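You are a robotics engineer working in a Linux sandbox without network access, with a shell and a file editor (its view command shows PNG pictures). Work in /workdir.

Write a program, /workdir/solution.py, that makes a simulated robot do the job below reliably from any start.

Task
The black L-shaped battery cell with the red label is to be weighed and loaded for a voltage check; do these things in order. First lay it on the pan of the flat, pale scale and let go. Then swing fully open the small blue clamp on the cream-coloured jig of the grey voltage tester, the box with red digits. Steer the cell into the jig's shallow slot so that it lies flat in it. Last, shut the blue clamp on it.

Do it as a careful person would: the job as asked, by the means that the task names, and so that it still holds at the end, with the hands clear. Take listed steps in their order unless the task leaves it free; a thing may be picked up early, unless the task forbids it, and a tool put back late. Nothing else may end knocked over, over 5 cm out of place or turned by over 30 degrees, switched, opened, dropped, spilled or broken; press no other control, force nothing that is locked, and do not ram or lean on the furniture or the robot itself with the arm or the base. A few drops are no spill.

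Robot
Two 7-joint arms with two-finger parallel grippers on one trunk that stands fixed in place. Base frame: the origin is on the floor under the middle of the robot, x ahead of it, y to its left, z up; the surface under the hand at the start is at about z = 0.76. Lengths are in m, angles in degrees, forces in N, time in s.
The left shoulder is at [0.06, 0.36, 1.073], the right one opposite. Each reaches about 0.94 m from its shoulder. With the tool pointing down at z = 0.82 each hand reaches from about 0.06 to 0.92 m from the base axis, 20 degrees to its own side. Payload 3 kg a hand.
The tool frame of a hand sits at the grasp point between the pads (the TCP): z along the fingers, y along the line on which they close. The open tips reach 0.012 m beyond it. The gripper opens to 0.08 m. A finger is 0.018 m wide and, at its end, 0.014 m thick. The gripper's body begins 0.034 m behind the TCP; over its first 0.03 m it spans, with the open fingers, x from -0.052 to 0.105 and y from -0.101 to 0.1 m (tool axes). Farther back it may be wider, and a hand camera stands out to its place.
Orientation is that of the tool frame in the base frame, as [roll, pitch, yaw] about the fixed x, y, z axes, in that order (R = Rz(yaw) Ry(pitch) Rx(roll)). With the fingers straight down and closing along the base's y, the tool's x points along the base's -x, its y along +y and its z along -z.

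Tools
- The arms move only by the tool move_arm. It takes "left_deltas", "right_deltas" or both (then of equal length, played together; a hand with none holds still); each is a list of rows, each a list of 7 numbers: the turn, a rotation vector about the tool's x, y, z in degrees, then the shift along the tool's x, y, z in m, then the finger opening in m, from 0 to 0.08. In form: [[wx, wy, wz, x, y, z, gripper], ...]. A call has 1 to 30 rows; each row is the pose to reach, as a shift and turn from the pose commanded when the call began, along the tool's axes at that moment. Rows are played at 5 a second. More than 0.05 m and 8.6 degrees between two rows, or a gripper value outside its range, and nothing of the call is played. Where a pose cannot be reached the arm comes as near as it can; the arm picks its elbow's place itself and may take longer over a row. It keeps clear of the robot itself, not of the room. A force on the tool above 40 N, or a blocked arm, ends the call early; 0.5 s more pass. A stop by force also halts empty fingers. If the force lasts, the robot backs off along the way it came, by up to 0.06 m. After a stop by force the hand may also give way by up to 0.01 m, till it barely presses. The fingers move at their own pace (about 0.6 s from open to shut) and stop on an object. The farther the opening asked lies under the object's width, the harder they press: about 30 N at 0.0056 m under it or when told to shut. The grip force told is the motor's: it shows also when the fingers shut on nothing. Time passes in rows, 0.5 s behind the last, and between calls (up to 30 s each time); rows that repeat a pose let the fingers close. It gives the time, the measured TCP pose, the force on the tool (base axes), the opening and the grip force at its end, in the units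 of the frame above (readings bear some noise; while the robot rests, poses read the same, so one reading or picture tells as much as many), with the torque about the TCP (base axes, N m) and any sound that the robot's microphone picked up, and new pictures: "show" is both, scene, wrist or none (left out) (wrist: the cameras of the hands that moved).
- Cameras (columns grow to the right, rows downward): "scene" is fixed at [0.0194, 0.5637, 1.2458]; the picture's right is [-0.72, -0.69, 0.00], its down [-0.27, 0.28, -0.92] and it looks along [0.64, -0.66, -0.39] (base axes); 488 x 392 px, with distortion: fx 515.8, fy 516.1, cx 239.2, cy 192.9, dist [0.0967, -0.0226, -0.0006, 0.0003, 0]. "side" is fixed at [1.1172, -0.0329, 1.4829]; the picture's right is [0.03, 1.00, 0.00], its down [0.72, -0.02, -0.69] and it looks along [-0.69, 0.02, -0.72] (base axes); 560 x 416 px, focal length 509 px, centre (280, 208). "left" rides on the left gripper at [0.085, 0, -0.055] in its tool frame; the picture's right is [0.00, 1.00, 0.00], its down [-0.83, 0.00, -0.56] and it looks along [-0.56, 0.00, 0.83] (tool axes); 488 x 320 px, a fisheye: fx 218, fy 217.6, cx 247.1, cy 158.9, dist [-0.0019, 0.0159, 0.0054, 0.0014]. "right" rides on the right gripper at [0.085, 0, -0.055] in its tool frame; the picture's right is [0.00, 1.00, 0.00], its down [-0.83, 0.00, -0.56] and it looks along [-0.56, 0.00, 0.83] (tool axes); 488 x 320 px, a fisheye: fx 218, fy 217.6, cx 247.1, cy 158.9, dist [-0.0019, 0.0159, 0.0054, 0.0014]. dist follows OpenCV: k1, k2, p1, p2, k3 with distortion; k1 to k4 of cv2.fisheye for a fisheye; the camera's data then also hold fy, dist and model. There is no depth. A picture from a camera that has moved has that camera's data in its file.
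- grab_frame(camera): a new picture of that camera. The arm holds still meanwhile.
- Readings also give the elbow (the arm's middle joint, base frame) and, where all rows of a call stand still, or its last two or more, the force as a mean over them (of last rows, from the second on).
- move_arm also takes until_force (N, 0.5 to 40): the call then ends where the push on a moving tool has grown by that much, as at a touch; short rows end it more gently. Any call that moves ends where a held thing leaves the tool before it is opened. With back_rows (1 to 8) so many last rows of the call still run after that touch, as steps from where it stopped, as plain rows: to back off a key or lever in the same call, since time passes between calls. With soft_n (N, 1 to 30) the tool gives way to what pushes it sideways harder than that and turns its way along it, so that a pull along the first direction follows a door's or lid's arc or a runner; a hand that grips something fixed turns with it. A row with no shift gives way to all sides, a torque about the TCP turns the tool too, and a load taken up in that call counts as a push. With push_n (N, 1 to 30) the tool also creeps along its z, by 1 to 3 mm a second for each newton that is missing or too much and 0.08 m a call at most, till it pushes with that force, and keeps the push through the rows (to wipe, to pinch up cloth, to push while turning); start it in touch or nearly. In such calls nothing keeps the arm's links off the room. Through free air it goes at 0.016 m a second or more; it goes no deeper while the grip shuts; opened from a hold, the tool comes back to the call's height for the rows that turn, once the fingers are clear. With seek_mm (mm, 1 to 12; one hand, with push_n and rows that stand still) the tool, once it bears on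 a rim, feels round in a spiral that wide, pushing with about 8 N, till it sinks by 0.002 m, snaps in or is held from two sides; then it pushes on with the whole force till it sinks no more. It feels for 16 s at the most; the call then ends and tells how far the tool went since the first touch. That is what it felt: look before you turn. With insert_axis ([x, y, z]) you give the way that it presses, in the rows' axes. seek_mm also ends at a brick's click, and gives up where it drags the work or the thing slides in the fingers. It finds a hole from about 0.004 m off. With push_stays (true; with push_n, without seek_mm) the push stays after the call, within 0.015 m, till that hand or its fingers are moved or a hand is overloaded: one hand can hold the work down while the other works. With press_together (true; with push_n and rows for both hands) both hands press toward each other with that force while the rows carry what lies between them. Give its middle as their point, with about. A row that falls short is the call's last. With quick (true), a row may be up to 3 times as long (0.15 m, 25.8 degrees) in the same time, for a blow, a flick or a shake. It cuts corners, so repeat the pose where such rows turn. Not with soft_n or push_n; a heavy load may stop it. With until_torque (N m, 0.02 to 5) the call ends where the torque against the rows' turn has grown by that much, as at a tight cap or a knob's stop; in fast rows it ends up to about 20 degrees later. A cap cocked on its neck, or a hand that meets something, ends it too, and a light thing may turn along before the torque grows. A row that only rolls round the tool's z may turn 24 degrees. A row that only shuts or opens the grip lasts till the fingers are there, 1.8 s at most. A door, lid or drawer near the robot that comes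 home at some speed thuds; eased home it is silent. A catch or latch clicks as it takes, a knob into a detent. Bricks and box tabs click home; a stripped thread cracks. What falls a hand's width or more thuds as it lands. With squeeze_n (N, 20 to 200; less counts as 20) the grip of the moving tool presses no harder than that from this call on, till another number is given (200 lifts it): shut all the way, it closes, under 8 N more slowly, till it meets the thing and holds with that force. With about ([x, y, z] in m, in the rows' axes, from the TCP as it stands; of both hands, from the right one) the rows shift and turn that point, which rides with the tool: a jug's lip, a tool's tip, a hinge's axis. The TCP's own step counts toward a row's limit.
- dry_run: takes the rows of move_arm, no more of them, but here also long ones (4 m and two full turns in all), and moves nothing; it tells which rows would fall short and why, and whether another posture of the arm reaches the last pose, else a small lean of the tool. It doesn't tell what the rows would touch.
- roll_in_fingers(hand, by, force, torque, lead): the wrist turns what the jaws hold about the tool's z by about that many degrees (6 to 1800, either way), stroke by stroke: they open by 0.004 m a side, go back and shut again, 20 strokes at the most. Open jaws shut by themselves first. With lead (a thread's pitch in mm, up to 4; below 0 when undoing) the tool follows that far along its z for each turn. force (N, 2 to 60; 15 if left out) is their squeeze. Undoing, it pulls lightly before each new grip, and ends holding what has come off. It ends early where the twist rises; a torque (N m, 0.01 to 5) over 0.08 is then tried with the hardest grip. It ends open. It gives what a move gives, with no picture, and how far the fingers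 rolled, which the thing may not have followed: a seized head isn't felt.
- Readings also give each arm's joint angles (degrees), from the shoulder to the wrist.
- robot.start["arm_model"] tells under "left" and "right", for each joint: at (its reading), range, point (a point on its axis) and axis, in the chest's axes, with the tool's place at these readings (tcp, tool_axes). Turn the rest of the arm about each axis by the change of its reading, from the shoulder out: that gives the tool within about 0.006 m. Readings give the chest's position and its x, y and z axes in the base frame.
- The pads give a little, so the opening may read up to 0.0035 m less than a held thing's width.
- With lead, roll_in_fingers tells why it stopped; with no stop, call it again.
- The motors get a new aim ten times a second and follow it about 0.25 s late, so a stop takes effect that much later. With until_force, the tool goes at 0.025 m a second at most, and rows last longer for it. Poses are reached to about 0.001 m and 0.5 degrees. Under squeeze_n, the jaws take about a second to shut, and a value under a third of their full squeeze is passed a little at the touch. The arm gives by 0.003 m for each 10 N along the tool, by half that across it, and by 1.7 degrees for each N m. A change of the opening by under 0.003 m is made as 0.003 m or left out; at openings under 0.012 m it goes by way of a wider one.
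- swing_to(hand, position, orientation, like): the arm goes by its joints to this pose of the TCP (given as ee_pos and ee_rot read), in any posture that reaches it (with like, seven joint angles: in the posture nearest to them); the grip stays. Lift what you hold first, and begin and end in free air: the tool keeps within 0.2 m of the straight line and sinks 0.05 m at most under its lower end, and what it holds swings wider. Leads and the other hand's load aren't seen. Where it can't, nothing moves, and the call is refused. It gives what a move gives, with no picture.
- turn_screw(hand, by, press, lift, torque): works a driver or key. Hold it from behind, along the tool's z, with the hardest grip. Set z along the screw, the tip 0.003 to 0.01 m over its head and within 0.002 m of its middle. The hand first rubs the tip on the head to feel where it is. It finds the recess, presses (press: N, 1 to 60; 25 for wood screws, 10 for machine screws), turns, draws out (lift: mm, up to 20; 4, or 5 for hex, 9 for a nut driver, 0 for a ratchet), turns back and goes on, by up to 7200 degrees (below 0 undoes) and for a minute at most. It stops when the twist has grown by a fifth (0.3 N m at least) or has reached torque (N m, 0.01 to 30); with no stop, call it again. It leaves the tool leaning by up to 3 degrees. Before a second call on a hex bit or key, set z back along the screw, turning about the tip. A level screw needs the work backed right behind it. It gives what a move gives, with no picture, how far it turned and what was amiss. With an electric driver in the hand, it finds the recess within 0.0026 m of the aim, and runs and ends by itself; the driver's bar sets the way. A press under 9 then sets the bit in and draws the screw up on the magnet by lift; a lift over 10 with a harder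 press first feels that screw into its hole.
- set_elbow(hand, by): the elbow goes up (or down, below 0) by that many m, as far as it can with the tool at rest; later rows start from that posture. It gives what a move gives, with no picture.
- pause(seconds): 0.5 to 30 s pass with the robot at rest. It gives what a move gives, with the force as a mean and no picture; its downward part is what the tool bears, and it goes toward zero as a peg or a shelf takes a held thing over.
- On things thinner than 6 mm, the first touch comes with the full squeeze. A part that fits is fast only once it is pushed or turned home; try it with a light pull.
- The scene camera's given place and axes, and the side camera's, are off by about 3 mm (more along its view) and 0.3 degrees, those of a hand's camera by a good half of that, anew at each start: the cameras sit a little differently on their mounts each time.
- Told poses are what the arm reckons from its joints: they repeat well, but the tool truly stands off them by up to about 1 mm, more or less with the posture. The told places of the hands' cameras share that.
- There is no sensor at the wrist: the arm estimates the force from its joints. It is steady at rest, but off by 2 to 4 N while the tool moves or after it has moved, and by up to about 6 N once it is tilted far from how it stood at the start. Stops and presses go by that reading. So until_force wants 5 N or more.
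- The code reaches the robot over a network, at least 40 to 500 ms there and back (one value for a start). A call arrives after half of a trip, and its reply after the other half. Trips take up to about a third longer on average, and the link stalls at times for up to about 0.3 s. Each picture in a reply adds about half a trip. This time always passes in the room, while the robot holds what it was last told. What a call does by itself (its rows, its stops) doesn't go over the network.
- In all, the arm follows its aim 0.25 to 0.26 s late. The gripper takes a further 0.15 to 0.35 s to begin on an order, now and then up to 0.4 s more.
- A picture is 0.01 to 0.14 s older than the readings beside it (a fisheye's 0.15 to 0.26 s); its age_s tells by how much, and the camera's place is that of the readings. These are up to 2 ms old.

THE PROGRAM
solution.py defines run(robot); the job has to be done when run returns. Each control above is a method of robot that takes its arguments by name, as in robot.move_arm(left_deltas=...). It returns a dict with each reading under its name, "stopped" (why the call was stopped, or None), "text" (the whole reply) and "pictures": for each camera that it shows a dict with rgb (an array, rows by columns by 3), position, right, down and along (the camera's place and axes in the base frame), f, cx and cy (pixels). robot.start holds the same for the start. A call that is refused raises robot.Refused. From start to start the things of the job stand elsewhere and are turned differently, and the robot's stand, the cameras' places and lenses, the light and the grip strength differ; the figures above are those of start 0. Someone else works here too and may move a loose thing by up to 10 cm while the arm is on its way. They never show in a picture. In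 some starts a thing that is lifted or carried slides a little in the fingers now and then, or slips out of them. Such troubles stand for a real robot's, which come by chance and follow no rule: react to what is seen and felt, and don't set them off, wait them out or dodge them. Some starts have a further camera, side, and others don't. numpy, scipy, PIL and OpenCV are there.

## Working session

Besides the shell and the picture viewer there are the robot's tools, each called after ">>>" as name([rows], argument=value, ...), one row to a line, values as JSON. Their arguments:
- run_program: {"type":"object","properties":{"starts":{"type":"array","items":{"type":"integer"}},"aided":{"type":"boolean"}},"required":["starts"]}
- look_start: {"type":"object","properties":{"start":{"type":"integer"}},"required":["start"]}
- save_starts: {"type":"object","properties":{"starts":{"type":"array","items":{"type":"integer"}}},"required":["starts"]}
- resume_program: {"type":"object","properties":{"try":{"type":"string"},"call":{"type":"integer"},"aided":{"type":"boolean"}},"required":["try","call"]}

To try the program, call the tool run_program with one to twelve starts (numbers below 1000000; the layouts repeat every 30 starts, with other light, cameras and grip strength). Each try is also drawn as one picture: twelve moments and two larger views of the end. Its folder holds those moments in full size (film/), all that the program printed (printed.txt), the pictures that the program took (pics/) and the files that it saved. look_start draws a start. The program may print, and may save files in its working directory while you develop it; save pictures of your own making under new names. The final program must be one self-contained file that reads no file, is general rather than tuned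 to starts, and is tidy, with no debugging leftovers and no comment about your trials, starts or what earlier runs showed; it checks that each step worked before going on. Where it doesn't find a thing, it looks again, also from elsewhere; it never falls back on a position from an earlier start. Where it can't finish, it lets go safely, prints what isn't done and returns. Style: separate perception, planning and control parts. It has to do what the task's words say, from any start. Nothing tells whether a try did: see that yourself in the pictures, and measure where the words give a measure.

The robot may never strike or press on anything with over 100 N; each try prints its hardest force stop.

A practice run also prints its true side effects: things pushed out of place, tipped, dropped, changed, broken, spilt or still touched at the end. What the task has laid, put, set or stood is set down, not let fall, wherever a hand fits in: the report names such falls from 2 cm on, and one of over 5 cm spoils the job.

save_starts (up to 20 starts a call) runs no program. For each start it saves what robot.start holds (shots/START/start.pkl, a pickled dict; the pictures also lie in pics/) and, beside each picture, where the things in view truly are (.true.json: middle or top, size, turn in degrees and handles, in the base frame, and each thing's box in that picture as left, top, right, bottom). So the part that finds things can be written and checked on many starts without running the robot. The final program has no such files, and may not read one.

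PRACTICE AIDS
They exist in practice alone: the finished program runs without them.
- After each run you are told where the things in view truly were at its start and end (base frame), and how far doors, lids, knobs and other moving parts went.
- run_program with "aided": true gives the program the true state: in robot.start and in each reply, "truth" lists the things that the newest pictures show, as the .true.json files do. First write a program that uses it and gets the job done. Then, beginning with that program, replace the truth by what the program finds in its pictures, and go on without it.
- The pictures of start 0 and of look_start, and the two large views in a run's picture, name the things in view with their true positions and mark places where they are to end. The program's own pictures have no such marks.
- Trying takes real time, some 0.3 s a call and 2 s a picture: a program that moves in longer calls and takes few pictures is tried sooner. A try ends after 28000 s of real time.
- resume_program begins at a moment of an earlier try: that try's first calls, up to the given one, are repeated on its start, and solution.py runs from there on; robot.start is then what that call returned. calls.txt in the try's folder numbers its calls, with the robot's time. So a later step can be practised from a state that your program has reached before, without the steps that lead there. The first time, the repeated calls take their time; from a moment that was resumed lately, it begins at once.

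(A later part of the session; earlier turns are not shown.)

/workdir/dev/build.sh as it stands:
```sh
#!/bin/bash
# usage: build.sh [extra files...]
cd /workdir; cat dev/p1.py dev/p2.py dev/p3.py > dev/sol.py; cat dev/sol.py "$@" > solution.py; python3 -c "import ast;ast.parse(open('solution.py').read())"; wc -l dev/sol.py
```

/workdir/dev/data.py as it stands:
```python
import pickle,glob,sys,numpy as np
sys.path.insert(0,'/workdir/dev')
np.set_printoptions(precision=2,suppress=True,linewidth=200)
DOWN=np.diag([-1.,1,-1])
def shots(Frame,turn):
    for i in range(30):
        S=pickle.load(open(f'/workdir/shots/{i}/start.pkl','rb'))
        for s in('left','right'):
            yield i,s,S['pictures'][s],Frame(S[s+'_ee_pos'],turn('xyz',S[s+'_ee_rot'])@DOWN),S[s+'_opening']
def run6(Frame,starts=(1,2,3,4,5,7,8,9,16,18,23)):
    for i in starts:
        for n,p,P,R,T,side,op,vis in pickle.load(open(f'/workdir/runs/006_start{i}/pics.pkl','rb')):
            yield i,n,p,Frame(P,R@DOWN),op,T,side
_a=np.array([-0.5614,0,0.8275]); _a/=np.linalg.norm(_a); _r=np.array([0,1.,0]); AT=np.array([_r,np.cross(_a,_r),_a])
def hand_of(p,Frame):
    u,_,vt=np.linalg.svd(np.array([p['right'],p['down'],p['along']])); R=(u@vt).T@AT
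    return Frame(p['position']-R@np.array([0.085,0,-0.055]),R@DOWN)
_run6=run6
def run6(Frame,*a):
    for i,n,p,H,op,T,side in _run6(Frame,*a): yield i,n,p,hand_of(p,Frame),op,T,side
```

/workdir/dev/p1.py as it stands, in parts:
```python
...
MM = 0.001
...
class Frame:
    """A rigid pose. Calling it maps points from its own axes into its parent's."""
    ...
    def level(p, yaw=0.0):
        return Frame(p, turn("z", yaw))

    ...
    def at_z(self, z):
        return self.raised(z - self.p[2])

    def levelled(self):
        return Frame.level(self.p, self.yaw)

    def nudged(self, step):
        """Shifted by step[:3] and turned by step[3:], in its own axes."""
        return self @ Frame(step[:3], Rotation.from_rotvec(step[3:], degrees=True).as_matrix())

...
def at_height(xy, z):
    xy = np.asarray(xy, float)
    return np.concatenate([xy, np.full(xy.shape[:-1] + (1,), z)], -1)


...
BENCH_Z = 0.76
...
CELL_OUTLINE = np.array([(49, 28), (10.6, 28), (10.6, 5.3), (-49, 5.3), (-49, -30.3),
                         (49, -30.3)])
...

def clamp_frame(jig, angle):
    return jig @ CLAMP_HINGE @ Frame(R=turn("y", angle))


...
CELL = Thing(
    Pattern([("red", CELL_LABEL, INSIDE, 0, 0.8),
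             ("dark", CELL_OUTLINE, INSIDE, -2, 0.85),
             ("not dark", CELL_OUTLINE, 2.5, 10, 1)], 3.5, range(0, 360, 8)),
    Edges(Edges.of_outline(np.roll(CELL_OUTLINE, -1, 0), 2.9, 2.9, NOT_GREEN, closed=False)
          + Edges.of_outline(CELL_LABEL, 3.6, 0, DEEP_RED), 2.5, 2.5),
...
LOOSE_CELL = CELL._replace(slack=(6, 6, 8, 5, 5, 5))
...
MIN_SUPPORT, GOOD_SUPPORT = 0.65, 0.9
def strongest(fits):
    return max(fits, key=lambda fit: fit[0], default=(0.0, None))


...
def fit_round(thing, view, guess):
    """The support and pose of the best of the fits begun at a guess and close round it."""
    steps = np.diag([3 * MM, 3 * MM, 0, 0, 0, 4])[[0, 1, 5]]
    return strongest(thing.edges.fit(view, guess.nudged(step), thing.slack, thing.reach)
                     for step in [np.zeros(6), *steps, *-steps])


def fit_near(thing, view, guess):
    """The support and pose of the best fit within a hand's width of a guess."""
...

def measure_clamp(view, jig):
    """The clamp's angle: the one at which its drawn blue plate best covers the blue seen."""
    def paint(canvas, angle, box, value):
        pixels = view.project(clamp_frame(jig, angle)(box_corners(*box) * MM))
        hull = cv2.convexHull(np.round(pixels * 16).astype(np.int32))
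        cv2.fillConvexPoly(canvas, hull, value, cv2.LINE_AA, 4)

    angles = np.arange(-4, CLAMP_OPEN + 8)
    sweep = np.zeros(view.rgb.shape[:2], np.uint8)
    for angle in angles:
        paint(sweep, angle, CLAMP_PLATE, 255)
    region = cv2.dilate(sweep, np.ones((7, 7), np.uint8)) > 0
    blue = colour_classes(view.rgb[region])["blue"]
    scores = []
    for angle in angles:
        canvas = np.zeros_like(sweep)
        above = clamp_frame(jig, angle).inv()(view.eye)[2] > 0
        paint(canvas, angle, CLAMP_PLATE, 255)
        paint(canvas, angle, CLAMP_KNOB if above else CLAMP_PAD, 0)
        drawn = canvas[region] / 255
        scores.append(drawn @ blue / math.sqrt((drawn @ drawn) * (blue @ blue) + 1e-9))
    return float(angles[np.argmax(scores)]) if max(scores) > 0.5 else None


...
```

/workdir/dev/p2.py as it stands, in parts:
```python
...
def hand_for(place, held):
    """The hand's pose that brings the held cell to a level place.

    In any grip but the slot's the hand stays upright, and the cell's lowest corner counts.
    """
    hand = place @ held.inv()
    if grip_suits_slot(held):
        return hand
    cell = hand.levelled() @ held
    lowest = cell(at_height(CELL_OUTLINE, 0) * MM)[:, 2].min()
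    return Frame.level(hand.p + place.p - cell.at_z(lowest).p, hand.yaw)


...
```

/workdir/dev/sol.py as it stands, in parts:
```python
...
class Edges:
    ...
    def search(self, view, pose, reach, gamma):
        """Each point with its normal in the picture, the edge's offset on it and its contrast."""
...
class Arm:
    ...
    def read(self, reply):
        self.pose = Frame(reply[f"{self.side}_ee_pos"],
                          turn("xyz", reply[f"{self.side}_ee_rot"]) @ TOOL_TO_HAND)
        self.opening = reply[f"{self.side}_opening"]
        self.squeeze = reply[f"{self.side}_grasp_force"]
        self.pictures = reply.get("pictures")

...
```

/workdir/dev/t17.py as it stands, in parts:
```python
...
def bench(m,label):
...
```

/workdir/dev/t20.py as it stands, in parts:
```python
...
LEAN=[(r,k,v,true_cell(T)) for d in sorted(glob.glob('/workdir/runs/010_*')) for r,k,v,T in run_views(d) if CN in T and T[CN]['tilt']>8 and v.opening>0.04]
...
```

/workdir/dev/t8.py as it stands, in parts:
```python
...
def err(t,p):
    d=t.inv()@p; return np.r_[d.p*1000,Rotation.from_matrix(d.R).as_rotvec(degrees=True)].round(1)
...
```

```bash
cd /workdir; dev/build.sh; cat dev/elb.py; echo -----; cat dev/lean.py; echo -----; cat dev/t20.py; echo ----; cat dev/summ.py; echo ----; cat dev/base.py; echo; cat dev/ov.py
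```

```text
1031 dev/sol.py


def run(robot):
    a = Arm(robot, 'left'); Q = {}
    def q(tag, r=None):
        r = r or robot.move_arm(left_deltas=[[0]*6+[0.08]]); a.read(r); Q['q'] = np.array(r['left_joint angles'])
        print(tag, round(r['t'], 1), np.round(Q['q']).astype(int), np.round(np.array(r['left_ee_pos'])*1e3), np.round(r['left_ee_rot']), np.round(np.array(r['left_elbow'])*1e3), r['stopped'] or '', [l[:150] for l in r['text'].split('\n') if not l.startswith(('t:', 'left_', 'right_', 'chest', 'left joints', 'right joints'))] or '')
    def loop(n):
        for _ in range(n):
            for p, y in (((0.445, 0.21, 1.0), -112), ((0.445, 0.21, 0.83), -112), ((0.48, 0.21, 0.83), -90), ((0.48, 0.21, 1.0), -90), ((0.48, 0.19, 1.0), 40), ((0.48, 0.19, 0.83), 40), ((0.45, 0.16, 0.83), -22), ((0.45, 0.16, 1.0), -22)):
                a.move(Frame.level(p, y))
    def like():
        j = Q['q']; return [-a.wrist.bearing(a.pose.p), j[1]*math.cos(math.radians(j[2])), 0, j[3], 0, j[5], -45 + a.wrist.twist(a.pose)]
    def swing():
        rot = Rotation.from_matrix(a.pose.R @ TOOL_TO_HAND).as_euler('xyz', degrees=True)
        q('swing', robot.swing_to(hand='left', position=[float(v) for v in a.pose.p], orientation=[float(v) for v in rot], like=[float(v) for v in like()]))
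    def elbow():
        try: q('elbow', robot.set_elbow(hand='left', by=0.15))
        except robot.Refused as e: print('refused', e)
    loop(2); q('drift'); elbow(); elbow(); a.move(Frame.level((0.45, 0.16, 0.85), -22)); q('low'); elbow()
    loop(3); q('drift'); swing()
    loop(6); q('drift'); elbow(); swing()
-----


# ---- leaning test harness ----
def _true_cell():
    t = _T['red-flagged battery cell']
    R = turn('y', -t['tilt']) @ turn('z', t['yaw'])
    return Frame(np.array(t['centre']) - R @ np.array([0, 0, 0.002]), R)
_tlc, _find = track_lying_cell, find
def track_lying_cell(view, guess):
    p = _tlc(view, guess); t = _true_cell()
    if not p or not p.near(t, 7, 9): _log('!! vision', _f(p), 'truth', _f(t)); return t
    return p
def find(thing, views, *a):
    p = _find(thing, views, *a)
    if thing is CELL and a and not (p and p.near(_true_cell().levelled(), 25, 12)): _log('!! find', _f(p), 'truth', _f(_true_cell())); return _true_cell().levelled()
    return p
def _lean(job, cases):
    job.survey()
    for st, e, yaw in cases:
        job.fetch()
        station, edge = (job.scale, -110) if st == 's' else (job.jig, -51.9)
        place = station @ Frame.mm(edge - e, 0, 0, yaw)
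        if not job.carry(place): job.give_back(); continue
        _log('== DROP', st, e, yaw)
        job.release(); job.cell = None
    job.fetch(); job.put_aside()
def run(robot):
    r = _Rec(robot); job = Job(r)
    k = int(robot.start['right_ee_pos'][0] * 1e4) % 2
    cases = [[('s', 0, -90), ('s', 10, -90), ('s', 20, -90), ('s', 32, -90), ('j', 5, -90), ('j', 24, -90)],
             [('j', -2, -90), ('j', 14, -90), ('j', -14, -90), ('s', 15, -30), ('s', 26, -90), ('s', 30, 0)]]
    try: _lean(job, cases[0] if robot.start['left_ee_pos'][0] == 0.4991 else cases[1])
    except Failure as e: print('failed', e)
    finally: _pk.dump(_VIEWS, open('views.pkl', 'wb'))
-----
from t8 import *; from ov import overlay; from show import sheet
def run_views(path):
    out=[]; mount={}
    for k,(n,side,p,P,R,op,T) in enumerate(pickle.load(open(path+'/views.pkl','rb'))):
        H=Frame(P,R)
        if mount.get(side) is None and op>0.07: mount[side]=measure_mount(View(p,H,op))
        out.append((path[-11:],k,View(p,H,op,mount.get(side) if mount.get(side) is not None else np.zeros(3)),T))
    return out
def true_cell(T):
    t=T[CN]; R=turn('y',-t['tilt'])@turn('z',t['yaw'])
    return Frame(np.array(t['centre'])-R@np.array([0,0,0.002]),R)
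LEAN=[(r,k,v,true_cell(T)) for d in sorted(glob.glob('/workdir/runs/010_*')) for r,k,v,T in run_views(d) if CN in T and T[CN]['tilt']>8 and v.opening>0.04]
if __name__=='__main__':
    items=[]
    for r,k,v,t in LEAN:
        if v.hand.p[2]>0.95: continue
        s0,p0=CELL.edges.fit(v,t,LOOSE_CELL.slack,3); g=t.levelled().at_z(0.76); p=track_lying_cell(v,g)
        sf=max(fit_near(CELL,v,t.levelled().at_z(z))[0] for z in(0.76,0.778))
        print(r,k,'h%.0f tilt%.0f'%((v.hand.p[2]-t.p[2])*1e3,t.tilt),'from truth %.2f'%s0,err(t,p0),'flat %.2f'%sf,'| got',p and err(t,p), p and round(CELL.edges.fit(v,p,LOOSE_CELL.slack,0.8)[0],2))
        if p and not p.near(t,6,8) and len(items)<8: items+=[(f'{k} got',overlay(v,CELL.edges,p,size=470,gain=1.3)),(f'{k} true',overlay(v,CELL.edges,p0,size=470,gain=1.3))]
    sheet(items,'../v/a.png',1,4)
----
import sys,re,glob
for d in sys.argv[1:]:
    L=open(d+'/log.txt').read().split('\n'); out=[]; looks=0; qmax=0
    for l in L:
        m=re.match(r'< (\w+) .*-> (\S+)',l) or re.match(r'< (\w+) -> (\S+)',l)
        if l.startswith('=='): out.append('\n  '+l)
        if l.startswith('!!'): out.append('\n      '+l+' ')
        if 'held thing' in l: out.append('SLIP')
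        if 'F passed' in l: out.append('FORCE!')
        if re.search(r"\['",l): out.append('<'+l[l.index("['"):][:70]+'>')
        if l.startswith('> line_up'): looks=0
        if ' look ' in l: looks+=1
        if l.startswith('> '):
            k=l[2:]
            if k in('survey','give_back','put_aside','find_cell_again'): out.append({'survey':'SURVEY','give_back':'giveback','put_aside':'aside','find_cell_again':'refind'}[k])
        if not m: continue
        k,v=m.groups()
        if k=='choose_grip': out.append('g'+v)
        elif k=='pick': out.append('pick+' if v=='True' else 'pick-')
        elif k=='lower': out.append('low'+(v[:4] if v!='None' else 'NONE'))
        elif k=='line_up': out.append(f'line{looks}'+('' if v=='True' else '-'))
        elif k=='measure_clamp': out.append('cl'+v)
        elif k in('lies_on_pan','lies_in_slot'): out.append(k[8:]+('+' if v=='True' else '-'))
        elif k=='grip_suits_slot' and v!='True': out.append('unsuit')
        elif v=='None' and k in('track','track_lying_cell','find','measure_mount'): out.append('NO:'+' '.join(l.split()[1:3])[:16])
    print(d.split('/')[-1],' '.join(out))
----
import math, pickle
import numpy as np, cv2
from scipy.spatial.transform import Rotation as Rot
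np.set_printoptions(precision=4,suppress=True)
def rot_of(rpy): return Rot.from_euler('xyz', rpy, degrees=True).as_matrix()
def Rz(a): return Rot.from_euler('z', a, degrees=True).as_matrix()
def Ry(a): return Rot.from_euler('y', a, degrees=True).as_matrix()
def Rx(a): return Rot.from_euler('x', a, degrees=True).as_matrix()
DOWN = np.diag([-1., 1., -1.])
def down(yaw=0., pitch=0.): return Rz(yaw) @ Ry(pitch) @ DOWN
PICS=[]; TRUTH={}; LOG=open('log.txt','w')
def log(*a): print(*a,file=LOG,flush=True)
def note(r):
    for t in r.get('truth',[]):
        n=t['name']
        if n in('battery cell','cell tabs'): continue
        TRUTH[n]=t
class Arm:
    def __init__(s, robot, side):
        s.robot, s.side = robot, side
        s.read(robot.start); s.grip = s.opening; s.cp,s.cR=s.p.copy(),s.R.copy(); s.yaw=0.; s.pitch=0.
    def read(s, r):
        s.last = r
        s.p = np.array(r[s.side+'_ee_pos']); s.R = rot_of(r[s.side+'_ee_rot'])
        s.opening = r[s.side+'_opening']; s.force = np.array(r[s.side+'_wrist_force'])
        s.q = r[s.side+'_joint angles']
    def rows(s, poses):
        out = []
        for p, R, g in poses:
            out.append(list(Rot.from_matrix(s.cR.T @ R).as_rotvec(degrees=True)) + list(s.cR.T @ (p - s.cp)) + [g])
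        return [[float(v) for v in r] for r in out]
    def play(s,poses,tag='',**kw):
        r = s.robot.move_arm(**{s.side+'_deltas': s.rows(poses)}, **kw)
        s.read(r)
        if r['stopped']:
            s.cp,s.cR=s.p.copy(),s.R.copy()
            y=math.degrees(math.atan2(-s.R[1,0],-s.R[0,0])); s.yaw+= (y-s.yaw+180)%360-180
        else: s.cp,s.cR=poses[-1][0].copy(),poses[-1][1].copy()
        extra=[l for l in r['text'].split('\n') if not l.startswith(('t:','left_','right_','chest','left joints','right joints','stopped in'))]
        log(s.side,tag,'t',r['t'],'p',s.p,'err',((s.p-poses[-1][0])*1000).round(1),Rot.from_matrix(s.R@poses[-1][1].T).as_rotvec(degrees=True).round(1),'F',s.force,'op',s.opening,r[s.side+'_grasp_force'],'q',s.q,r['stopped'],extra)
        return r
    def go(s, p=None, yaw=None, pitch=None, grip=None, step=0.04, turn=8., hold=0, tag='', **kw):
        p = s.cp.copy() if p is None else np.array(p, float)
        yaw=s.yaw if yaw is None else yaw; pitch=s.pitch if pitch is None else pitch
        if grip is not None: s.grip = grip
        while True:
            n = max(1, math.ceil(np.linalg.norm(p - s.cp)/step), math.ceil(math.hypot(yaw-s.yaw,pitch-s.pitch)/turn))
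            poses = [(s.cp + (p - s.cp)*k/n, down(s.yaw+(yaw-s.yaw)*k/n,s.pitch+(pitch-s.pitch)*k/n), s.grip) for k in range(1, n+1)]
            f=min(1,20/n)
            if f==1: poses += [poses[-1]]*hold
            else: poses=poses[:20]
            s.yaw+=(yaw-s.yaw)*f; s.pitch+=(pitch-s.pitch)*f
            r = s.play(poses,tag,**kw)
            if f==1 or r['stopped']: return r
    def snap(s,name):
        r = s.robot.grab_frame(camera=s.side); note(r)
        p=r['pictures'][s.side]; PICS.append((name,p,s.p.copy(),s.R.copy(),dict(TRUTH),s.side,s.opening,[t['name'] for t in r.get('truth',[])])); pickle.dump(PICS,open('pics.pkl','wb'))
        for t in r.get('truth',[]):
            if t['name'] in('red-flagged battery cell','blue tester clamp','small steel-top scale'): log('   ',name,t['name'][:5],{k:v for k,v in t.items() if k in('centre','yaw','tilt','now','foot_top_z')})
        return p

import cv2, numpy as np
def overlay(v, edges, pose, k=4, pad=25, gain=1.0, truth=None, size=None):
    pts,normal,off,con=edges.search(v,pose,0.8,2.2)
    px=v.project(pose(pts)); vis=v.sees(pose(pts))
    x0,y0=np.maximum(px.min(0)-pad,0).astype(int); x1,y1=(px.max(0)+pad).astype(int)
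    crop=(v.rgb[y0:y1,x0:x1]*gain).clip(0,255).astype(np.uint8)
    if size: k=size/max(crop.shape[:2])
    im=cv2.resize(crop,None,fx=k,fy=k,interpolation=cv2.INTER_CUBIC)
    for p,n,o,c,s in zip(px,normal,off,con,vis):
        q=((p-(x0,y0)+0.5)*k-0.5); e=((p+n*o-(x0,y0)+0.5)*k-0.5)
        col=(120,120,255) if not s else (255,255,0) if abs(o)<1.2 and c>1.2 else (255,0,255)
        cv2.circle(im,tuple(np.round(q).astype(int)),1,col,-1)
        if s: cv2.line(im,tuple(np.round(q).astype(int)),tuple(np.round(e).astype(int)),col,1)
    return im
```

```bash
cd /workdir; cat runs/011_start0/log.txt | cut -c1-220 | head -60; for f in t15 t18 t19 t13b; do echo "--- $f"; cat dev/$f.py; done
```

```text
--- t15
from t13 import *
rng=np.random.default_rng(0); groups={}; t0=time.time()
for i,n,v,T in ALL:
    if CN not in T or 'centre' not in T[CN]: continue
    t=cellT(T); vis=v.sees(t(CELL.edges.points)).mean()
    if vis<0.5 or v.opening<0.04: continue
    if abs(t.p[2]-0.76)<0.0015: surf='mat'; t=t.at_z(0.76)
    elif abs(t.p[2]-0.778)<0.0015: surf='pan' if t.p[1]>0.05 else 'slot'; t=t.at_z(0.778)
    else: continue
    h=(v.hand.p[2]-t.p[2])*1000
    if h>150: continue
    key=(surf,'mid' if h>60 else 'near' if h>20 else 'grip')
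    for rep in range(2):
        g=t.nudged(np.r_[rng.normal(0,4,2)*MM,0,0,0,rng.normal(0,3)])
        p=track_lying_cell(v,g)
        if p is None or abs(err(t,p)).max()>3: print(i,n,key,p and err(t,p)); continue
        groups.setdefault(key,[]).append(err(t,p))
for k in sorted(groups):
    a=np.array(groups[k]); print(k,len(a),'mean',a.mean(0),'std ',a.std(0))
print(time.time()-t0)
--- t18
from t17 import *
rng=np.random.default_rng(0); R={}; t0=time.time()
for i,n,v,t,held in CASES:
    th=LOOSE_CELL if held else CELL
    if not held and (i+len(n))%3: continue
    ps=[]
    for rep in range(3):
        g=t.nudged(np.r_[rng.normal(0,3,2)*MM,0,0,0,rng.normal(0,3)])
        ps.append(track(th,v,g) if held else track_lying_cell(v,g))
    if not all(p and p.near(ps[0],1,1.5) for p in ps): print(i,n,*[(p and err(t,p)) for p in ps],[p and round(th.edges.fit(v,p,th.slack,1)[0],2) for p in ps])
    if n=='hover' or (n[0]=='c' and held and t.p[1]<0):
        v.blinds.append((ps[0],CELL_BOXES)); J=Frame.level(t.p*0+truth_of(i)['tester jig']['top']); j=track(JIG,v,J); v.blinds.pop()
        R.setdefault('rel',[]).append(np.r_[((j.levelled().inv()@ps[0]).p-(J.inv()@t).p)*1000]); print('   ',i,n,R['rel'][-1])
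print(np.mean(R['rel'],0),np.std(R['rel'],0),time.time()-t0)
--- t19
from t17 import *
rng=np.random.default_rng(0); R={}; t0=time.time()
for i,n,v,T in ALL:
    J=Frame.level(truth_of(i)['tester jig']['top'])
    if np.hypot(*(v.hand.p-J.p)[:2])>0.1 or v.hand.p[2]>0.95: continue
    if v.opening<0.04 and v.opening>0.03:
        c=track(LOOSE_CELL,v,cellT(T))
        if c: v.blinds.append((c,CELL_BOXES))
    fs=[fit_near(JIG,v,J.nudged(np.r_[rng.normal(0,3,2)*MM,0,0,0,rng.normal(0,1)])) for rep in range(2)]
    if not fs[0][1].near(fs[1][1],0.5,0.5) or abs(err(J,fs[0][1])).max()>2.5: print(i,n,[(round(s,2),err(J,p)) for s,p in fs])
    R.setdefault(n if n[0]!='c' else 'x',[]).append(np.r_[err(J,fs[0][1]),fs[0][0]])
for k,a in R.items():
    a=np.array(a); print('  ',k,len(a),'mean',a.mean(0)[:6],'std',a.std(0)[:6],'sup %.2f min %.2f'%(a[:,6].mean(),a[:,6].min()))
--- t13b
from t13 import *
rng=np.random.default_rng(0); groups={}
for i,n,v,T in ALL:
    if CN not in T or 'centre' not in T[CN] or (i,n)==(9,'Anear'): continue
    t=cellT(T); vis=v.sees(t(CELL.edges.points)).mean()
    if vis<0.5: continue
    if abs(t.p[2]-0.76)<0.0015: surf='mat'; t=t.at_z(0.76)
    elif abs(t.p[2]-0.778)<0.0015 and v.opening>0.04: surf='pan' if t.p[1]>0.05 else 'slot'; t=t.at_z(0.778)
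    elif v.opening<0.04: surf='held'
    else: continue
    h=(v.hand.p[2]-t.p[2])*1000
    key=(surf,'far' if h>150 else 'mid' if h>60 else 'near' if h>20 else 'grip')
    if surf=='held': key=('held',n if n[0]!='c' else 'x')
    for name,th in dict(free=LOOSE_CELL,flat=CELL).items():
        if (surf=='held' and name=='flat') or (surf in('pan','slot') and name=='free'): continue
        g=t.nudged(np.r_[rng.normal(0,1.5,2)*MM,0,0,0,rng.normal(0,1.5)])
        su,p=CELL.edges.fit(v,g,th.slack,5)
        groups.setdefault(key+(name,),[]).append(np.r_[err(t,p),su])
np.set_printoptions(precision=1)
for k in sorted(groups):
    a=np.array(groups[k])
    if len(a)>3: print(*k,len(a),'mean',a.mean(0)[:6],'std',a.std(0)[:6],'max',abs(a).max(0)[:6], 'sup %.2f min %.2f'%(a[:,6].mean(),a[:,6].min()))cat: runs/011_start0/log.txt: No such file or directory
```

```bash
cd /workdir; cat runs/011_start0/printed.txt | cut -c1-240; cd dev; cat t8.py | head -40; time python3 t20.py
```

```text
drift 41.9 [  5 -14  22 145   7  49   0] [ 450.  161. 1000.] [-180.    0.  158.] [  54.  330. 1398.]  
elbow 42.9 [  5 -14  22 145   7  49   0] [ 450.  161. 1000.] [-180.    0.  158.] [  54.  330. 1398.]  ['left hand out of reach, approached as far as the arm can: row 1']
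elbow 43.9 [  5 -14  22 145   7  49   0] [ 450.  161. 1000.] [-180.    0.  158.] [  54.  330. 1398.]  ['left hand out of reach, approached as far as the arm can: row 1']
low 46.4 [  5   8  21 149  -7  23  10] [450. 160. 850.] [180.   0. 158.] [ 175.  321. 1376.]  
elbow 47.4 [  5   8  21 149  -7  23  10] [450. 160. 850.] [180.   0. 158.] [ 175.  321. 1376.]  ['left hand out of reach, approached as far as the arm can: row 1']
drift 109.9 [-89  28 117 143 -30  55  28] [ 451.  161. 1000.] [180.  -0. 158.] [ 135.  473. 1370.]  
swing 114.2 [ 24 -13   3 144   1  49   4] [ 451.  161. 1000.] [-180.   -0.  158.] [  67.  352. 1399.]  
drift 238.2 [-29 -23  55 144  23  52 -12] [ 450.  160. 1000.] [180.   0. 158.] [  24.  263. 1383.]  
elbow 239.9 [  3 -14  24 144   8  49   0] [ 450.  160. 1000.] [180.  -0. 158.] [  53.  326. 1398.]  ['left hand out of reach, approached as far as the arm can: row 1']
swing 241.4 [ 27 -13   0 145   0  48   5] [450. 160. 999.] [180.   0. 158.] [  68.  356. 1399.]  
from t7 import *; import time,sys
V=allviews()
cellT=lambda T: Frame.level(np.array(T[CN]['centre'])-[0,0,0.002],T[CN]['yaw'])
jigT=lambda T: Frame.level(T['tester jig']['top'])
scaleT=lambda T: Frame.level(np.array(T['small steel-top scale']['centre'])+[0,0,0.009])
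def err(t,p):
    d=t.inv()@p; return np.r_[d.p*1000,Rotation.from_matrix(d.R).as_rotvec(degrees=True)].round(1)
if __name__=='__main__':
  th,tr={'c':(CELL,cellT),'j':(JIG,jigT),'s':(SCALE,scaleT)}[sys.argv[1]]; names=sys.argv[2].split(','); tt=time.time(); k=0
  for i,n,v,T in V:
    if n not in names: continue
    t=tr(T); k+=1
    sc,r=th.pattern.best_match(v,np.array([0.55,0.05,0.76+th.heights[0]*MM]),0.42)
    vis=v.sees(t(th.edges.points)).mean()
    if r is None: print(i,n,'vis %.2f none'%vis); continue
    su,p=th.edges.fit(v,r,th.slack,th.reach); e=err(t,p)
    if len(sys.argv)>3 and (sc<0.15 and vis<0.7): continue
    print(i,n,'vis %.2f score %.2f sup %.2f'%(vis,sc,su),e if abs(e).max()<30 else 'WRONG')
  print((time.time()-tt)/k)
/010_start0 11 h97 tilt26 from truth 0.75 [ 0.4 -0.8 -1.5  1.8 -1.7  0.6] flat 0.54 | got [ 0.3 -0.8 -1.5  1.8 -1.8  0.6] 0.75
/010_start0 12 h100 tilt26 from truth 0.83 [-0.4 -0.1 -0.5  1.3 -1.5 -0.1] flat 0.73 | got [-0.4 -0.1 -0.6 -0.8 -2.2  0.2] 0.83
/010_start0 13 h46 tilt26 from truth 0.96 [-0.4 -0.1  0.4 -0.5 -2.6  0.2] flat 0.59 | got [-0.2 -0.2 -0.1 -3.1 -2.4  0.1] 0.96
/010_start0 21 h80 tilt24 from truth 0.74 [ 0.4 -1.2 -2.2  1.5 -0.9  0.5] flat 0.54 | got [ 3.9 -3.5 -6.6  1.3 -2.5  1. ] 0.86
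/010_start0 22 h99 tilt24 from truth 0.99 [-0.2 -0.2  0.1 -1.2 -1.6  0. ] flat 0.68 | got [-0.2 -0.3 -0.7 -6.3 -2.1  0.1] 0.99
/010_start0 23 h44 tilt24 from truth 0.99 [-0.1  0.1 -0.  -0.9 -1.3  0. ] flat 0.61 | got [-0.1 -0.  -0.2 -2.8 -1.3 -0. ] 0.99
/010_start0 31 h80 tilt21 from truth 0.71 [ 0.5 -1.3 -3.   0.8 -0.2  0.1] flat 0.58 | got [ 4.  -3.6 -7.4  0.8 -1.7  0.6] 0.86
/010_start0 32 h99 tilt21 from truth 0.99 [-0.3 -0.6 -1.1 -1.7  0.2 -0.4] flat 0.72 | got [-0.3 -0.7 -1.6 -6.4 -0.4 -0.4] 0.99
/010_start0 33 h41 tilt21 from truth 0.81 [-0.2  0.2 -1.4  0.1  0.7 -0. ] flat 0.67 | got [ 0.1  0.4 -2.3 -1.3  1.9  0.2] 0.93
/010_start0 41 h84 tilt15 from truth 0.73 [-1.5  0.4 -0.7  0.5 -0.4  0.4] flat 0.75 | got [  1.   -1.2  -8.1 -15.   -0.2   0.4] 0.73
/010_start0 42 h97 tilt15 from truth 0.97 [-0.5  0.3 -0.6 -0.8 -1.6  0.2] flat 0.74 | got [-0.4  0.8 -2.3 -2.9  0.1  0.7] 0.95
/010_start0 43 h43 tilt15 from truth 0.77 [-0.3  0.1 -0.9 -2.3 -1.2 -0.8] flat 0.68 | got [  1.7  -3.8   9.7 -15.   -0.    1.9] 0.66
/010_start1 9 h77 tilt29 from truth 0.87 [-1.8  0.7  2.  -0.1  1.3 -0.3] flat 0.52 | got [-1.8  0.7  2.  -0.2  1.3 -0.3] 0.87
/010_start1 10 h101 tilt29 from truth 0.91 [-0.3 -0.8 -0.5  0.9  0.1 -0. ] flat 0.59 | got [-0.3 -0.7 -0.7 -1.1 -0.4  0.1] 0.92
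/010_start1 11 h46 tilt29 from truth 0.99 [-0.5 -0.9  0.  -0.2 -0.8  0.2] flat 0.57 | got [-0.5 -0.9 -0.1 -0.7 -0.7  0.2] 0.99
/010_start1 20 h79 tilt24 from truth 0.74 [ 0.3 -0.9 -0.5  1.6 -0.5 -0. ] flat 0.56 | got [ 0.5 -1.4 -1.4  1.3 -1.3  0.3] 0.74
/010_start1 21 h99 tilt24 from truth 1.00 [-0.2 -0.5 -0.7  0.1  0.1 -0.8] flat 0.70 | got [-0.2 -0.6 -0.9 -1.1  0.  -0.8] 1.0
/010_start1 22 h44 tilt24 from truth 1.00 [-0.3 -0.5  0.2 -0.3 -0.9 -0.6] flat 0.59 | got [-0.3 -0.5  0.2 -0.7 -0.9 -0.6] 1.0
/010_start1 31 h80 tilt21 from truth 0.69 [ 0.5 -1.2 -1.9  0.9 -4.1  0.7] flat 0.59 | got [ 4.9 -3.4 -7.  -0.2 -6.   1.3] 0.82
/010_start1 32 h96 tilt21 from truth 1.00 [-0.4 -0.4 -1.1 -0.9 -4.8  0.3] flat 0.74 | got [-0.4 -0.5 -1.5 -5.  -5.4  0.3] 1.0
/010_start1 33 h43 tilt21 from truth 0.99 [-0.4 -0.1 -0.6  0.1 -4.5  0.4] flat 0.61 | got [-0.4 -0.1 -0.6  0.1 -4.5  0.4] 0.99
/010_start1 41 h96 tilt14 from truth 0.71 [-2.9  1.3  6.2  1.   3.5  0.4] flat 0.66 | got [ 0.7 -0.7 -3.5 -0.7 -1.9  1.5] 0.83
/010_start1 42 h88 tilt14 from truth 0.88 [-0.4 -0.2 -1.1 -0.7 -0.2  1.1] flat 0.59 | got [-0.4 -0.2 -1.1 -1.5 -0.2  1.1] 0.88
/010_start1 43 h33 tilt14 from truth 0.99 [-0.6  0.1 -0.1 -0.3  0.2  1.1] flat 0.54 | got [-0.5  0.1 -0.2 -0.6  0.2  1.1] 0.99
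/010_start1 51 h82 tilt18 from truth 0.72 [ 0.5 -1.7 -0.2  0.1 -0.8  0.1] flat 0.59 | got [ 4.7 -4.2 -6.1  0.2 -3.3  1. ] 0.83
/010_start1 52 h97 tilt18 from truth 0.98 [ 0.8 -0.7 -0.9 -1.6 -1.5  0.1] flat 0.74 | got [ 0.8 -0.9 -1.1 -6.3 -2.1  0.1] 0.98
/010_start1 53 h42 tilt18 from truth 0.81 [ 0.4 -0.9 -0.3 -2.7 -2.5 -1. ] flat 0.69 | got [  3.2  -4.2   9.8 -18.   -0.9   0.3] 0.72
/010_start1 61 h99 tilt13 from truth 0.89 [-1.9 -0.6 -0.1 -0.  -0.7  0.4] flat 0.68 | got [-1.6 -0.6  0.   0.   0.2  0.4] 0.89
/010_start1 62 h91 tilt13 from truth 0.84 [-2.8 -0.4  0.4 -0.2 -2.3  0.4] flat 0.66 | got [-0.3 -0.5 -1.8 -0.8  0.   0.2] 0.84
/010_start1 63 h36 tilt13 from truth 0.94 [-1.1 -0.3 -0.4 -0.3  0.3  0.2] flat 0.57 | got [-1.1 -0.3 -0.3 -0.2  0.4  0.2] 0.94
real	1m34.240s
user	1m30.260s
sys	0m1.040s
```

```bash
cd /workdir; python3 - <<'EOF'
import re
s=open('dev/p1.py').read()
old=s[s.index('def track_lying_cell'):s.index('def measure_clamp')]
new='''def fit_leaning_cell(view, guess, flat):
    """The support and pose of a cell that has its lowest corner on the bench."""
    between = flat.at_z(BENCH_Z + np.mean(CELL.heights) * MM)
    leans = [between.nudged([0, 0, 0, x, y, 0]) for x, y in ((16, 0), (-16, 0), (0, 12), (0, -12))]
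    support, pose = strongest([fit_near(LOOSE_CELL, view, start) for start in (guess, between)]
                              + [fit_round(LOOSE_CELL, view, start) for start in leans])
    sight = pose.p - view.eye
    return support, Frame(pose.p + sight * (BENCH_Z - lowest_corner(pose)) / sight[2], pose.R)


def track_lying_cell(view, guess):
    """As `track`, for a cell that lies flat on the bench or a station, unless it clearly leans."""
    levels = [guess.levelled().at_z(BENCH_Z + height * MM) for height in CELL.heights]
    support, flat = strongest(fit_near(CELL, view, level) for level in levels)
    if support < GOOD_SUPPORT:
        better, leaning = fit_leaning_cell(view, guess, flat)
        if better > max(support, MIN_SUPPORT) + 0.07 and leaning.tilt > 9:
            return leaning
    return flat.levelled() if support > MIN_SUPPORT else None


'''
s=s.replace(old,new)
s=s.replace('''def clamp_frame(jig, angle):''','''def lowest_corner(cell):
    return cell(at_height(CELL_OUTLINE, 0) * MM)[:, 2].min()


def clamp_frame(jig, angle):''')
open('dev/p1.py','w').write(s)
s=open('dev/p2.py').read()
s=s.replace('''    lowest = cell(at_height(CELL_OUTLINE, 0) * MM)[:, 2].min()
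    return Frame.level(hand.p + place.p - cell.at_z(lowest).p, hand.yaw)''','''    return Frame.level(hand.p + place.p - cell.at_z(lowest_corner(cell)).p, hand.yaw)''')
open('dev/p2.py','w').write(s)
EOF
dev/build.sh; cd dev; cat > t21.py <<'EOF'
from t20 import *
import sys
for j,(r,k,v,t) in enumerate(LEAN):
    if j%2!=int(sys.argv[1]): continue
    if v.hand.p[2]>0.95: continue
    g=t.levelled().at_z(0.76); t0=time.time(); p=track_lying_cell(v,g); dt=time.time()-t0
    sf,fl=strongest(fit_near(CELL,v,t.levelled().at_z(z)) for z in(0.76,0.778))
    sl,pl=fit_leaning_cell(v,g,fl)
    print(r,k,'h%.0f tilt%.0f'%((v.hand.p[2]-t.p[2])*1e3,t.tilt),'flat %.2f lean %.2f'%(sf,sl),'| got',p and err(t,p),'low %.1f'%((lowest_corner(t)-0.76)*1e3),'%.1fs'%dt,flush=True)
EOF
export OMP_NUM_THREADS=1; (python3 t21.py 0 > /tmp/a0 &) ; python3 t21.py 1 > /tmp/a1; sleep 8; sort /tmp/a0 /tmp/a1
```

```text
1043 dev/sol.py
/010_start0 11 h97 tilt26 flat 0.54 lean 0.76 | got [-1.7  0.3  1.3  1.8 -1.8  0.6] low -1.2 2.4s
/010_start0 12 h100 tilt26 flat 0.73 lean 1.00 | got [-0.3 -0.   0.3 -0.8 -2.2  0.2] low -1.2 1.7s
/010_start0 13 h46 tilt26 flat 0.59 lean 1.00 | got [-0.4 -0.1 -0.7 -3.1 -2.4  0.1] low -1.2 1.8s
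/010_start0 21 h80 tilt24 flat 0.54 lean 0.87 | got [-3.1 -0.3  3.1  1.3 -2.5  1. ] low -0.5 2.5s
/010_start0 22 h99 tilt24 flat 0.68 lean 1.00 | got [-0.3 -0.3 -1.6 -6.3 -2.1  0.1] low -0.5 1.7s
/010_start0 23 h44 tilt24 flat 0.61 lean 0.99 | got [-0.2  0.1 -0.7 -2.8 -1.3 -0. ] low -0.5 2.2s
/010_start0 31 h80 tilt21 flat 0.58 lean 0.87 | got [-2.9 -0.6  2.5  0.7 -1.6  0.5] low -0.3 2.4s
/010_start0 32 h99 tilt21 flat 0.72 lean 1.00 | got [-0.4 -0.7 -2.6 -6.4 -0.4 -0.4] low -0.3 1.8s
/010_start0 33 h41 tilt21 flat 0.67 lean 0.87 | got [ 0.6 -0.2 -0.  -1.3  1.9  0.2] low -0.3 2.6s
/010_start0 41 h84 tilt15 flat 0.75 lean 0.86 | got [-1.6 -0.4  1.  -0.7 -1.9  0.5] low 0.0 2.5s
/010_start0 42 h97 tilt15 flat 0.74 lean 0.96 | got [-0.3  0.7 -1.8 -2.9  0.1  0.7] low 0.0 1.7s
/010_start0 43 h43 tilt15 flat 0.68 lean 0.78 | got [  0.8  -9.5   4.6 -35.2 -10.   -4.3] low 0.0 2.5s
/010_start1 10 h101 tilt29 flat 0.59 lean 0.97 | got [-0.3 -0.7 -0.8 -1.1 -0.4  0.1] low 0.1 2.5s
/010_start1 11 h46 tilt29 flat 0.57 lean 0.99 | got [-0.6 -0.9 -0.3 -0.7 -0.7  0.2] low 0.1 1.8s
/010_start1 20 h79 tilt24 flat 0.56 lean 0.78 | got [-9.5  1.2  7.5  2.1 -6.7  3.2] low -0.2 2.4s
/010_start1 21 h99 tilt24 flat 0.70 lean 1.00 | got [-0.1 -0.6  0.2 -1.1  0.  -0.8] low -0.2 1.7s
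/010_start1 22 h44 tilt24 flat 0.59 lean 1.00 | got [-0.2 -0.6  0.6 -0.7 -0.9 -0.6] low -0.2 1.8s
/010_start1 31 h80 tilt21 flat 0.59 lean 0.80 | got [-1.8 -1.2  1.6 -0.2 -6.   1.3] low -2.9 2.5s
/010_start1 32 h96 tilt21 flat 0.74 lean 1.00 | got [-0.4 -0.5 -1.8 -5.  -5.4  0.3] low -2.9 1.7s
/010_start1 33 h43 tilt21 flat 0.61 lean 0.99 | got [-0.3 -0.2  0.   0.1 -4.5  0.4] low -2.9 1.8s
/010_start1 41 h96 tilt14 flat 0.66 lean 0.83 | got [-1.  -0.4  1.4 -0.7 -1.9  1.5] low 0.1 2.5s
/010_start1 42 h88 tilt14 flat 0.59 lean 0.88 | got [-0.6 -0.3 -0.6 -1.5 -0.2  1.1] low 0.1 2.4s
/010_start1 43 h33 tilt14 flat 0.54 lean 0.99 | got [-0.3  0.1 -0.6 -0.6  0.2  1.1] low 0.1 2.6s
/010_start1 51 h82 tilt18 flat 0.59 lean 0.87 | got [-0.9 -2.2  2.6 -0.6 -3.   0.7] low -1.0 2.5s
/010_start1 52 h97 tilt18 flat 0.74 lean 0.98 | got [ 0.7 -0.8 -1.8 -6.3 -2.1  0.1] low -1.0 1.9s
/010_start1 53 h42 tilt18 flat 0.69 lean 0.82 | got [ 0.5 -1.1  0.1 -3.  -2.6 -1.2] low -1.0 2.6s
/010_start1 61 h99 tilt13 flat 0.68 lean 0.90 | got [-1.7 -0.6  0.2  0.   0.2  0.4] low 0.0 2.5s
/010_start1 62 h91 tilt13 flat 0.66 lean 0.89 | got [-1.1 -0.7  0.3 -0.8  0.   0.2] low 0.0 2.5s
/010_start1 63 h36 tilt13 flat 0.57 lean 0.94 | got [-1.2 -0.3 -0.1 -0.2  0.4  0.2] low 0.0 2.2s
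/010_start1 9 h77 tilt29 flat 0.52 lean 0.87 | got [-1.   0.1  0.9 -0.2  1.3 -0.3] low 0.1 2.4s
```

```bash
cd /workdir/dev; export OMP_NUM_THREADS=1; (python3 t15.py > /tmp/a0 2>&1 &) ; python3 t18.py > /tmp/a1 2>&1; sleep 20; cat /tmp/a0; echo; cat /tmp/a1
```

```text
    1 hover [-0.39 -0.16 -0.02]
    2 hover [-0.86 -0.6   0.11]
4 Bover [-0.1  1.1  0.6 -0.2  0.  -0.1] [-0.1  1.1  0.6 -0.2  0.  -0.1] [-7.2  1.3  1.8  0.3 -2.5  0.3] [1.0, 1.0, 0.82]
    4 hover [-0.63 -0.77 -0.  ]
5 hover [ 2.9 -0.6  1.9  1.1 -3.7  1.3] [-0.5 -1.2 -0.9 -0.3  0.3  0.2] [-0.5 -1.2 -0.9 -0.3  0.3  0.1] [0.82, 0.96, 0.96]
    5 hover [-0.18 -3.94  3.39]
7 Bover [-0.2 -0.6  1.6  1.1 -4.   0.9] [-0.8 -1.  -0.8 -0.   0.3  0.1] [-0.8 -1.  -0.8 -0.   0.3  0.1] [0.86, 0.99, 0.99]
    7 hover [ 0.02 -0.65  0.1 ]
7 seated [ 1.2 -0.2 -0.   0.1 -0.4  0.2] None [ 1.2 -0.2 -0.   0.1 -0.4  0.2] [0.89, None, 0.89]
8 Bover [ 0.8  1.1  0.8  1.  -2.9  0.8] [ 0.3  0.7 -1.  -0.2  0.4  0. ] [ 0.3  0.7 -1.  -0.2  0.4  0. ] [0.89, 0.98, 0.98]
    8 hover [ 0.02 -0.7   0.24]
8 seated [ 2.1  0.4  0.3 -0.1 -3.8 -0.4] [ 2.   0.1 -1.5 -0.7 -1.1 -1. ] [ 1.8  0.1 -1.4 -0.7 -1.  -1. ] [0.87, 0.94, 0.94]
    9 hover [-0.42  0.31 -1.55]
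    16 hover [-0.65 -0.81  0.11]
    18 hover [-0.52 -0.67  1.1 ]
23 Blifted [ 0.9 -0.7 -0.6  0.   0.2  0.2] [ 0.9 -0.7 -0.6  0.   0.2  0.2] [-1.8 -0.6 -0.1  0.1 -0.6  0.5] [0.91, 0.92, 0.77]
    23 hover [-0.81 -0.65  0.07]
    3 c124l [-0.17 -0.14  0.79]
    3 c125l [-0.21 -0.13 -0.19]
    3 c127l [0.09 0.37 1.11]
    3 c129l [-0.51 -0.68  0.28]
    3 c131l [-0.48 -0.73  0.32]
    3 c133l [-0.82 -0.24  0.84]
    3 c135l [-0.38 -0.06  0.69]
    3 c149l [-0.23  0.12  0.66]
    3 c150l [-0.21  0.12  0.72]
    3 c151l [-0.29  0.14  0.63]
    3 c153l [-0.02 -0.19  1.  ]
[-0.36 -0.48  0.49] [0.28 0.86 0.86] 161.6359043121338
```

```bash
sleep 45; cat /tmp/a0; cd /workdir/dev; cat t17.py | head -30; cat t13.py; cat t7.py | head -30
```

```text
7 Bnear ('pan', 'near') None
9 Anear ('mat', 'near') [ 9.3 56.9  0.6  0.   0.  -7.5]
9 Anear ('mat', 'near') [ 9.3 56.9  0.6  0.   0.  -7.5]
('mat', 'mid') 80 mean [-0.63  0.09 -0.36  0.    0.    0.38] std  [0.75 0.76 0.3  0.   0.   0.4 ]
('mat', 'near') 54 mean [ 0.01  0.21 -0.42  0.    0.    0.12] std  [0.72 0.48 0.49 0.   0.   0.3 ]
('pan', 'mid') 52 mean [-0.65 -0.58 -0.25  0.    0.    0.04] std  [0.76 0.86 0.27 0.   0.   0.22]
('pan', 'near') 25 mean [-0.17 -0.25 -0.05  0.    0.    0.05] std  [0.95 0.77 0.67 0.   0.   0.23]
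('slot', 'mid') 58 mean [ 0.08 -0.81  0.64  0.    0.   -0.21] std  [1.15 0.8  0.47 0.   0.   0.51]
('slot', 'near') 2 mean [-0.2 -0.5  0.9  0.   0.   0.2] std  [0. 0. 0. 0. 0. 0.]
229.19749236106873
from t13 import *
import importlib,types
src=open('p1.py').read()
def variant(reps):
    s=src
    for a,b in reps:
        assert a in s,a
        s=s.replace(a,b)
    m=types.ModuleType('m'); exec(s,m.__dict__); return m
CASES=[]
for i,n,v,T in ALL:
    if CN not in T or 'centre' not in T[CN] or (i,n)==(9,'Anear') or 'lost' in n: continue
    t=cellT(T); vis=v.sees(t(CELL.edges.points)).mean()
    if vis<0.5 or v.hand.p[2]-t.p[2]>0.15 or n in('done','jup'): continue
    held=v.opening<0.04
    if not held: t=t.at_z(0.76 if t.p[2]<0.77 else 0.778)
    CASES.append((i,n,v,t,held))
def bench(m,label):
    rng=np.random.default_rng(0); R={}
    for i,n,v,t,held in CASES:
        th=m.LOOSE_CELL if held else m.CELL
        s0,p0=th.edges.fit(v,t,th.slack,5); bad=0
        for rep in range(3):
            g=t.nudged(np.r_[rng.normal(0,2.5,2)*MM,0,0,0,rng.normal(0,2.5)])
            su,p=th.edges.fit(v,g,th.slack,5); bad+=not p.near(p0,2,2)
        R.setdefault('held' if held else 'mat' if t.p[2]<0.77 else 'stn',[]).append(np.r_[err(t,p0),s0,bad/3])
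    print(label)
    for k,a in R.items():
        a=np.array(a); print('  ',k,len(a),'std',a.std(0)[:6],'sup %.2f p5 %.2f min %.2f bad %.3f'%(a[:,6].mean(),np.percentile(a[:,6],5),a[:,6].min(),a[:,7].mean()))
if __name__=='__main__':
from t8 import *
import p1
def run_views(path, start):
    out=[]; mount={}
    for n,side,p,P,R,op,T in pickle.load(open(path,'rb')):
        H=Frame(P,R)
        if side not in mount and op>0.07: mount[side]=measure_mount(View(p,H,op))
        out.append((start,f'c{n}{side[0]}',View(p,H,op,mount.get(side) if mount.get(side) is not None else np.zeros(3)),T))
    return out
ALL=V+run_views('/workdir/runs/008_start3/views.pkl',3)
if __name__=='__main__':
    from collections import Counter
    print(Counter(n for i,n,v,T in V))
    rng=np.random.default_rng(0)
    groups={}
    for i,n,v,T in ALL:
        if CN not in T or 'centre' not in T[CN]: continue
        t=cellT(T); vis=v.sees(t(CELL.edges.points)).mean()
        if vis<0.5: continue
        if abs(t.p[2]-0.76)<0.0015: surf='mat'; t=t.at_z(0.76)
        elif abs(t.p[2]-0.778)<0.0015 and v.opening>0.04: surf='pan' if t.p[1]>0.05 else 'slot'; t=t.at_z(0.778)
        else: surf='held'
        h=(v.hand.p[2]-t.p[2])*1000
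        key=(surf,'far' if h>150 else 'mid' if h>60 else 'near' if h>20 else 'grip')
        for name,slack in dict(free=(6,6,8,5,5,5),flat=(6,6,0.5,0.3,0.3,5)).items():
            g=t.nudged(np.r_[rng.normal(0,1.5,2)*MM,0,0,0,rng.normal(0,1.5)])
            su,p=CELL.edges.fit(v,g,slack,5)
            groups.setdefault(key+(name,),[]).append(np.r_[err(t,p),su])
    for k in sorted(groups):
        a=np.array(groups[k]); print(k,len(a),'\n   mean',a.mean(0),'\n   std ',a.std(0),'\n   max ',abs(a).max(0), 'minsup %.2f'%a[:,6].min())
from data import *; from p1 import *; import json
CN='red-flagged battery cell'
def truth_of(i):
    T={}
    for f in glob.glob(f'/workdir/shots/{i}/pics/*.true.json'):
        j=json.load(open(f)); j=j if isinstance(j,list) else j.get('things',j)
        for t in j: T[t['name']]=t
    T.setdefault('small steel-top scale',dict(centre=list(np.array(T['tester jig']['top'])+[0.05,0.355,-0.009])))
    return T
def allviews():
    V=[]; mount={}
    for i,s,p,H,op in shots(Frame,turn):
        H=hand_of(p,Frame); mount[i,s]=measure_mount(View(p,H,op))
        V.append((i,'start'+s[0].upper(),View(p,H,op,mount[i,s]),truth_of(i)))
    for i,n,p,H,op,T,side in run6(Frame): V.append((i,n,View(p,H,op,mount[i,side]),{**truth_of(i),**T}))
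    return V
if __name__=='__main__':
    V=allviews(); C={}
    g=lambda x0,x1,y0,y1,z: at_height(np.stack(np.meshgrid(np.linspace(x0,x1,6),np.linspace(y0,y1,6)),-1),z)*MM
    for i,n,v,T in V:
        if n not in('startL','startR','surveyL','surveyR','Aabove','jig0','onpan'): continue
        c=Frame.level(np.array(T[CN]['centre'])-[0,0,0.002],T[CN]['yaw']); j=Frame.level(T['tester jig']['top']); s=Frame.level(T['small steel-top scale']['centre'])
        for k,P in dict(label=c(g(-26,-4,-18,-8,4)),body=c(g(16,42,-24,20,4)),cream=j(g(-40,20,-60,60,0)),blue=j(g(52,72,-22,-16,17)),scale=s(g(-50,90,-70,70,9)),mat=j(g(-380,-310,-100,400,-18)),mat2=j(g(-100,-70,-100,400,-18)),gauge=j(g(-40,0,120,240,10))).items():
            if k in('cream','blue') and n not in('startR','surveyR','jig0'): continue
            if k in('scale','gauge') and n not in('startL','surveyL'): continue
            m=v.sees(P)
            if m.mean()>0.8: C.setdefault(k,[]).append(v.colours(v.project(P))[m])
    for k,a in C.items():
        b=np.array([np.median(x,0) for x in a]); a=np.vstack(a)
        for nm,x in(('px',a),('med',b)):
```

```bash
cd /workdir; for d in runs/009_* runs/010_*; do echo $d; grep -E "^> (pick|try_|survey|swing)|' *q|  q \[" $d/log.txt >/dev/null; python3 - $d <<'EOF'
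import sys,re
out=[];last={}
for l in open(sys.argv[1]+'/log.txt'):
    m=re.search(r'#\d+ t[\d.]+ (\w) .* q \[([^\]]*)\]',l)
    if m: last[m[1]]=[int(v) for v in m[2].split()]
    if l.startswith('> ') and l.split()[1] in('pick','line_up','withdraw','swing_clamp'):
        k=l.split()[1]; s='r' if k=='swing_clamp' else 'l'
        if s in last: out.append(f"{k[:4]}:{last[s][0]},{last[s][2]}")
print('  ',' '.join(out))
EOF
done
```

```text
runs/009_start16
   pick:18,3 swin:14,6 pick:25,-16 line:45,-7 swin:14,6 with:12,-25
runs/009_start3
   pick:12,9 pick:12,8 pick:8,5 pick:8,6 pick:-11,27 swin:14,6 pick:-41,66 line:10,48 swin:14,6 with:-138,133
runs/009_start7
   pick:15,6 swin:16,7 pick:-20,32 pick:-23,30 pick:-13,20 line:36,-2 swin:16,7 with:7,-21
runs/009_start9
   pick:17,4 swin:13,7 pick:16,-6 pick:14,-3 pick:34,-10 line:51,-17 swin:13,7 with:23,-34
runs/010_start0
   pick:18,3 pick:34,5 pick:17,-3 pick:16,-2 pick:26,1 pick:32,-17 pick:33,-18 pick:40,-13 pick:47,-32 pick:47,-31 pick:59,-32 pick:69,-52 pick:68,-50 pick:83,-52 pick:164,-93 pick:164,-92
runs/010_start1
   pick:12,9 pick:27,14 pick:27,16 pick:40,13 pick:29,13 pick:30,11 pick:41,12 pick:31,9 pick:32,10 pick:44,9 pick:21,-10 pick:20,-9 pick:12,1 pick:0,9 pick:0,9 pick:3,16 pick:34,-22 pick:32,-20 pick:23,-9
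```

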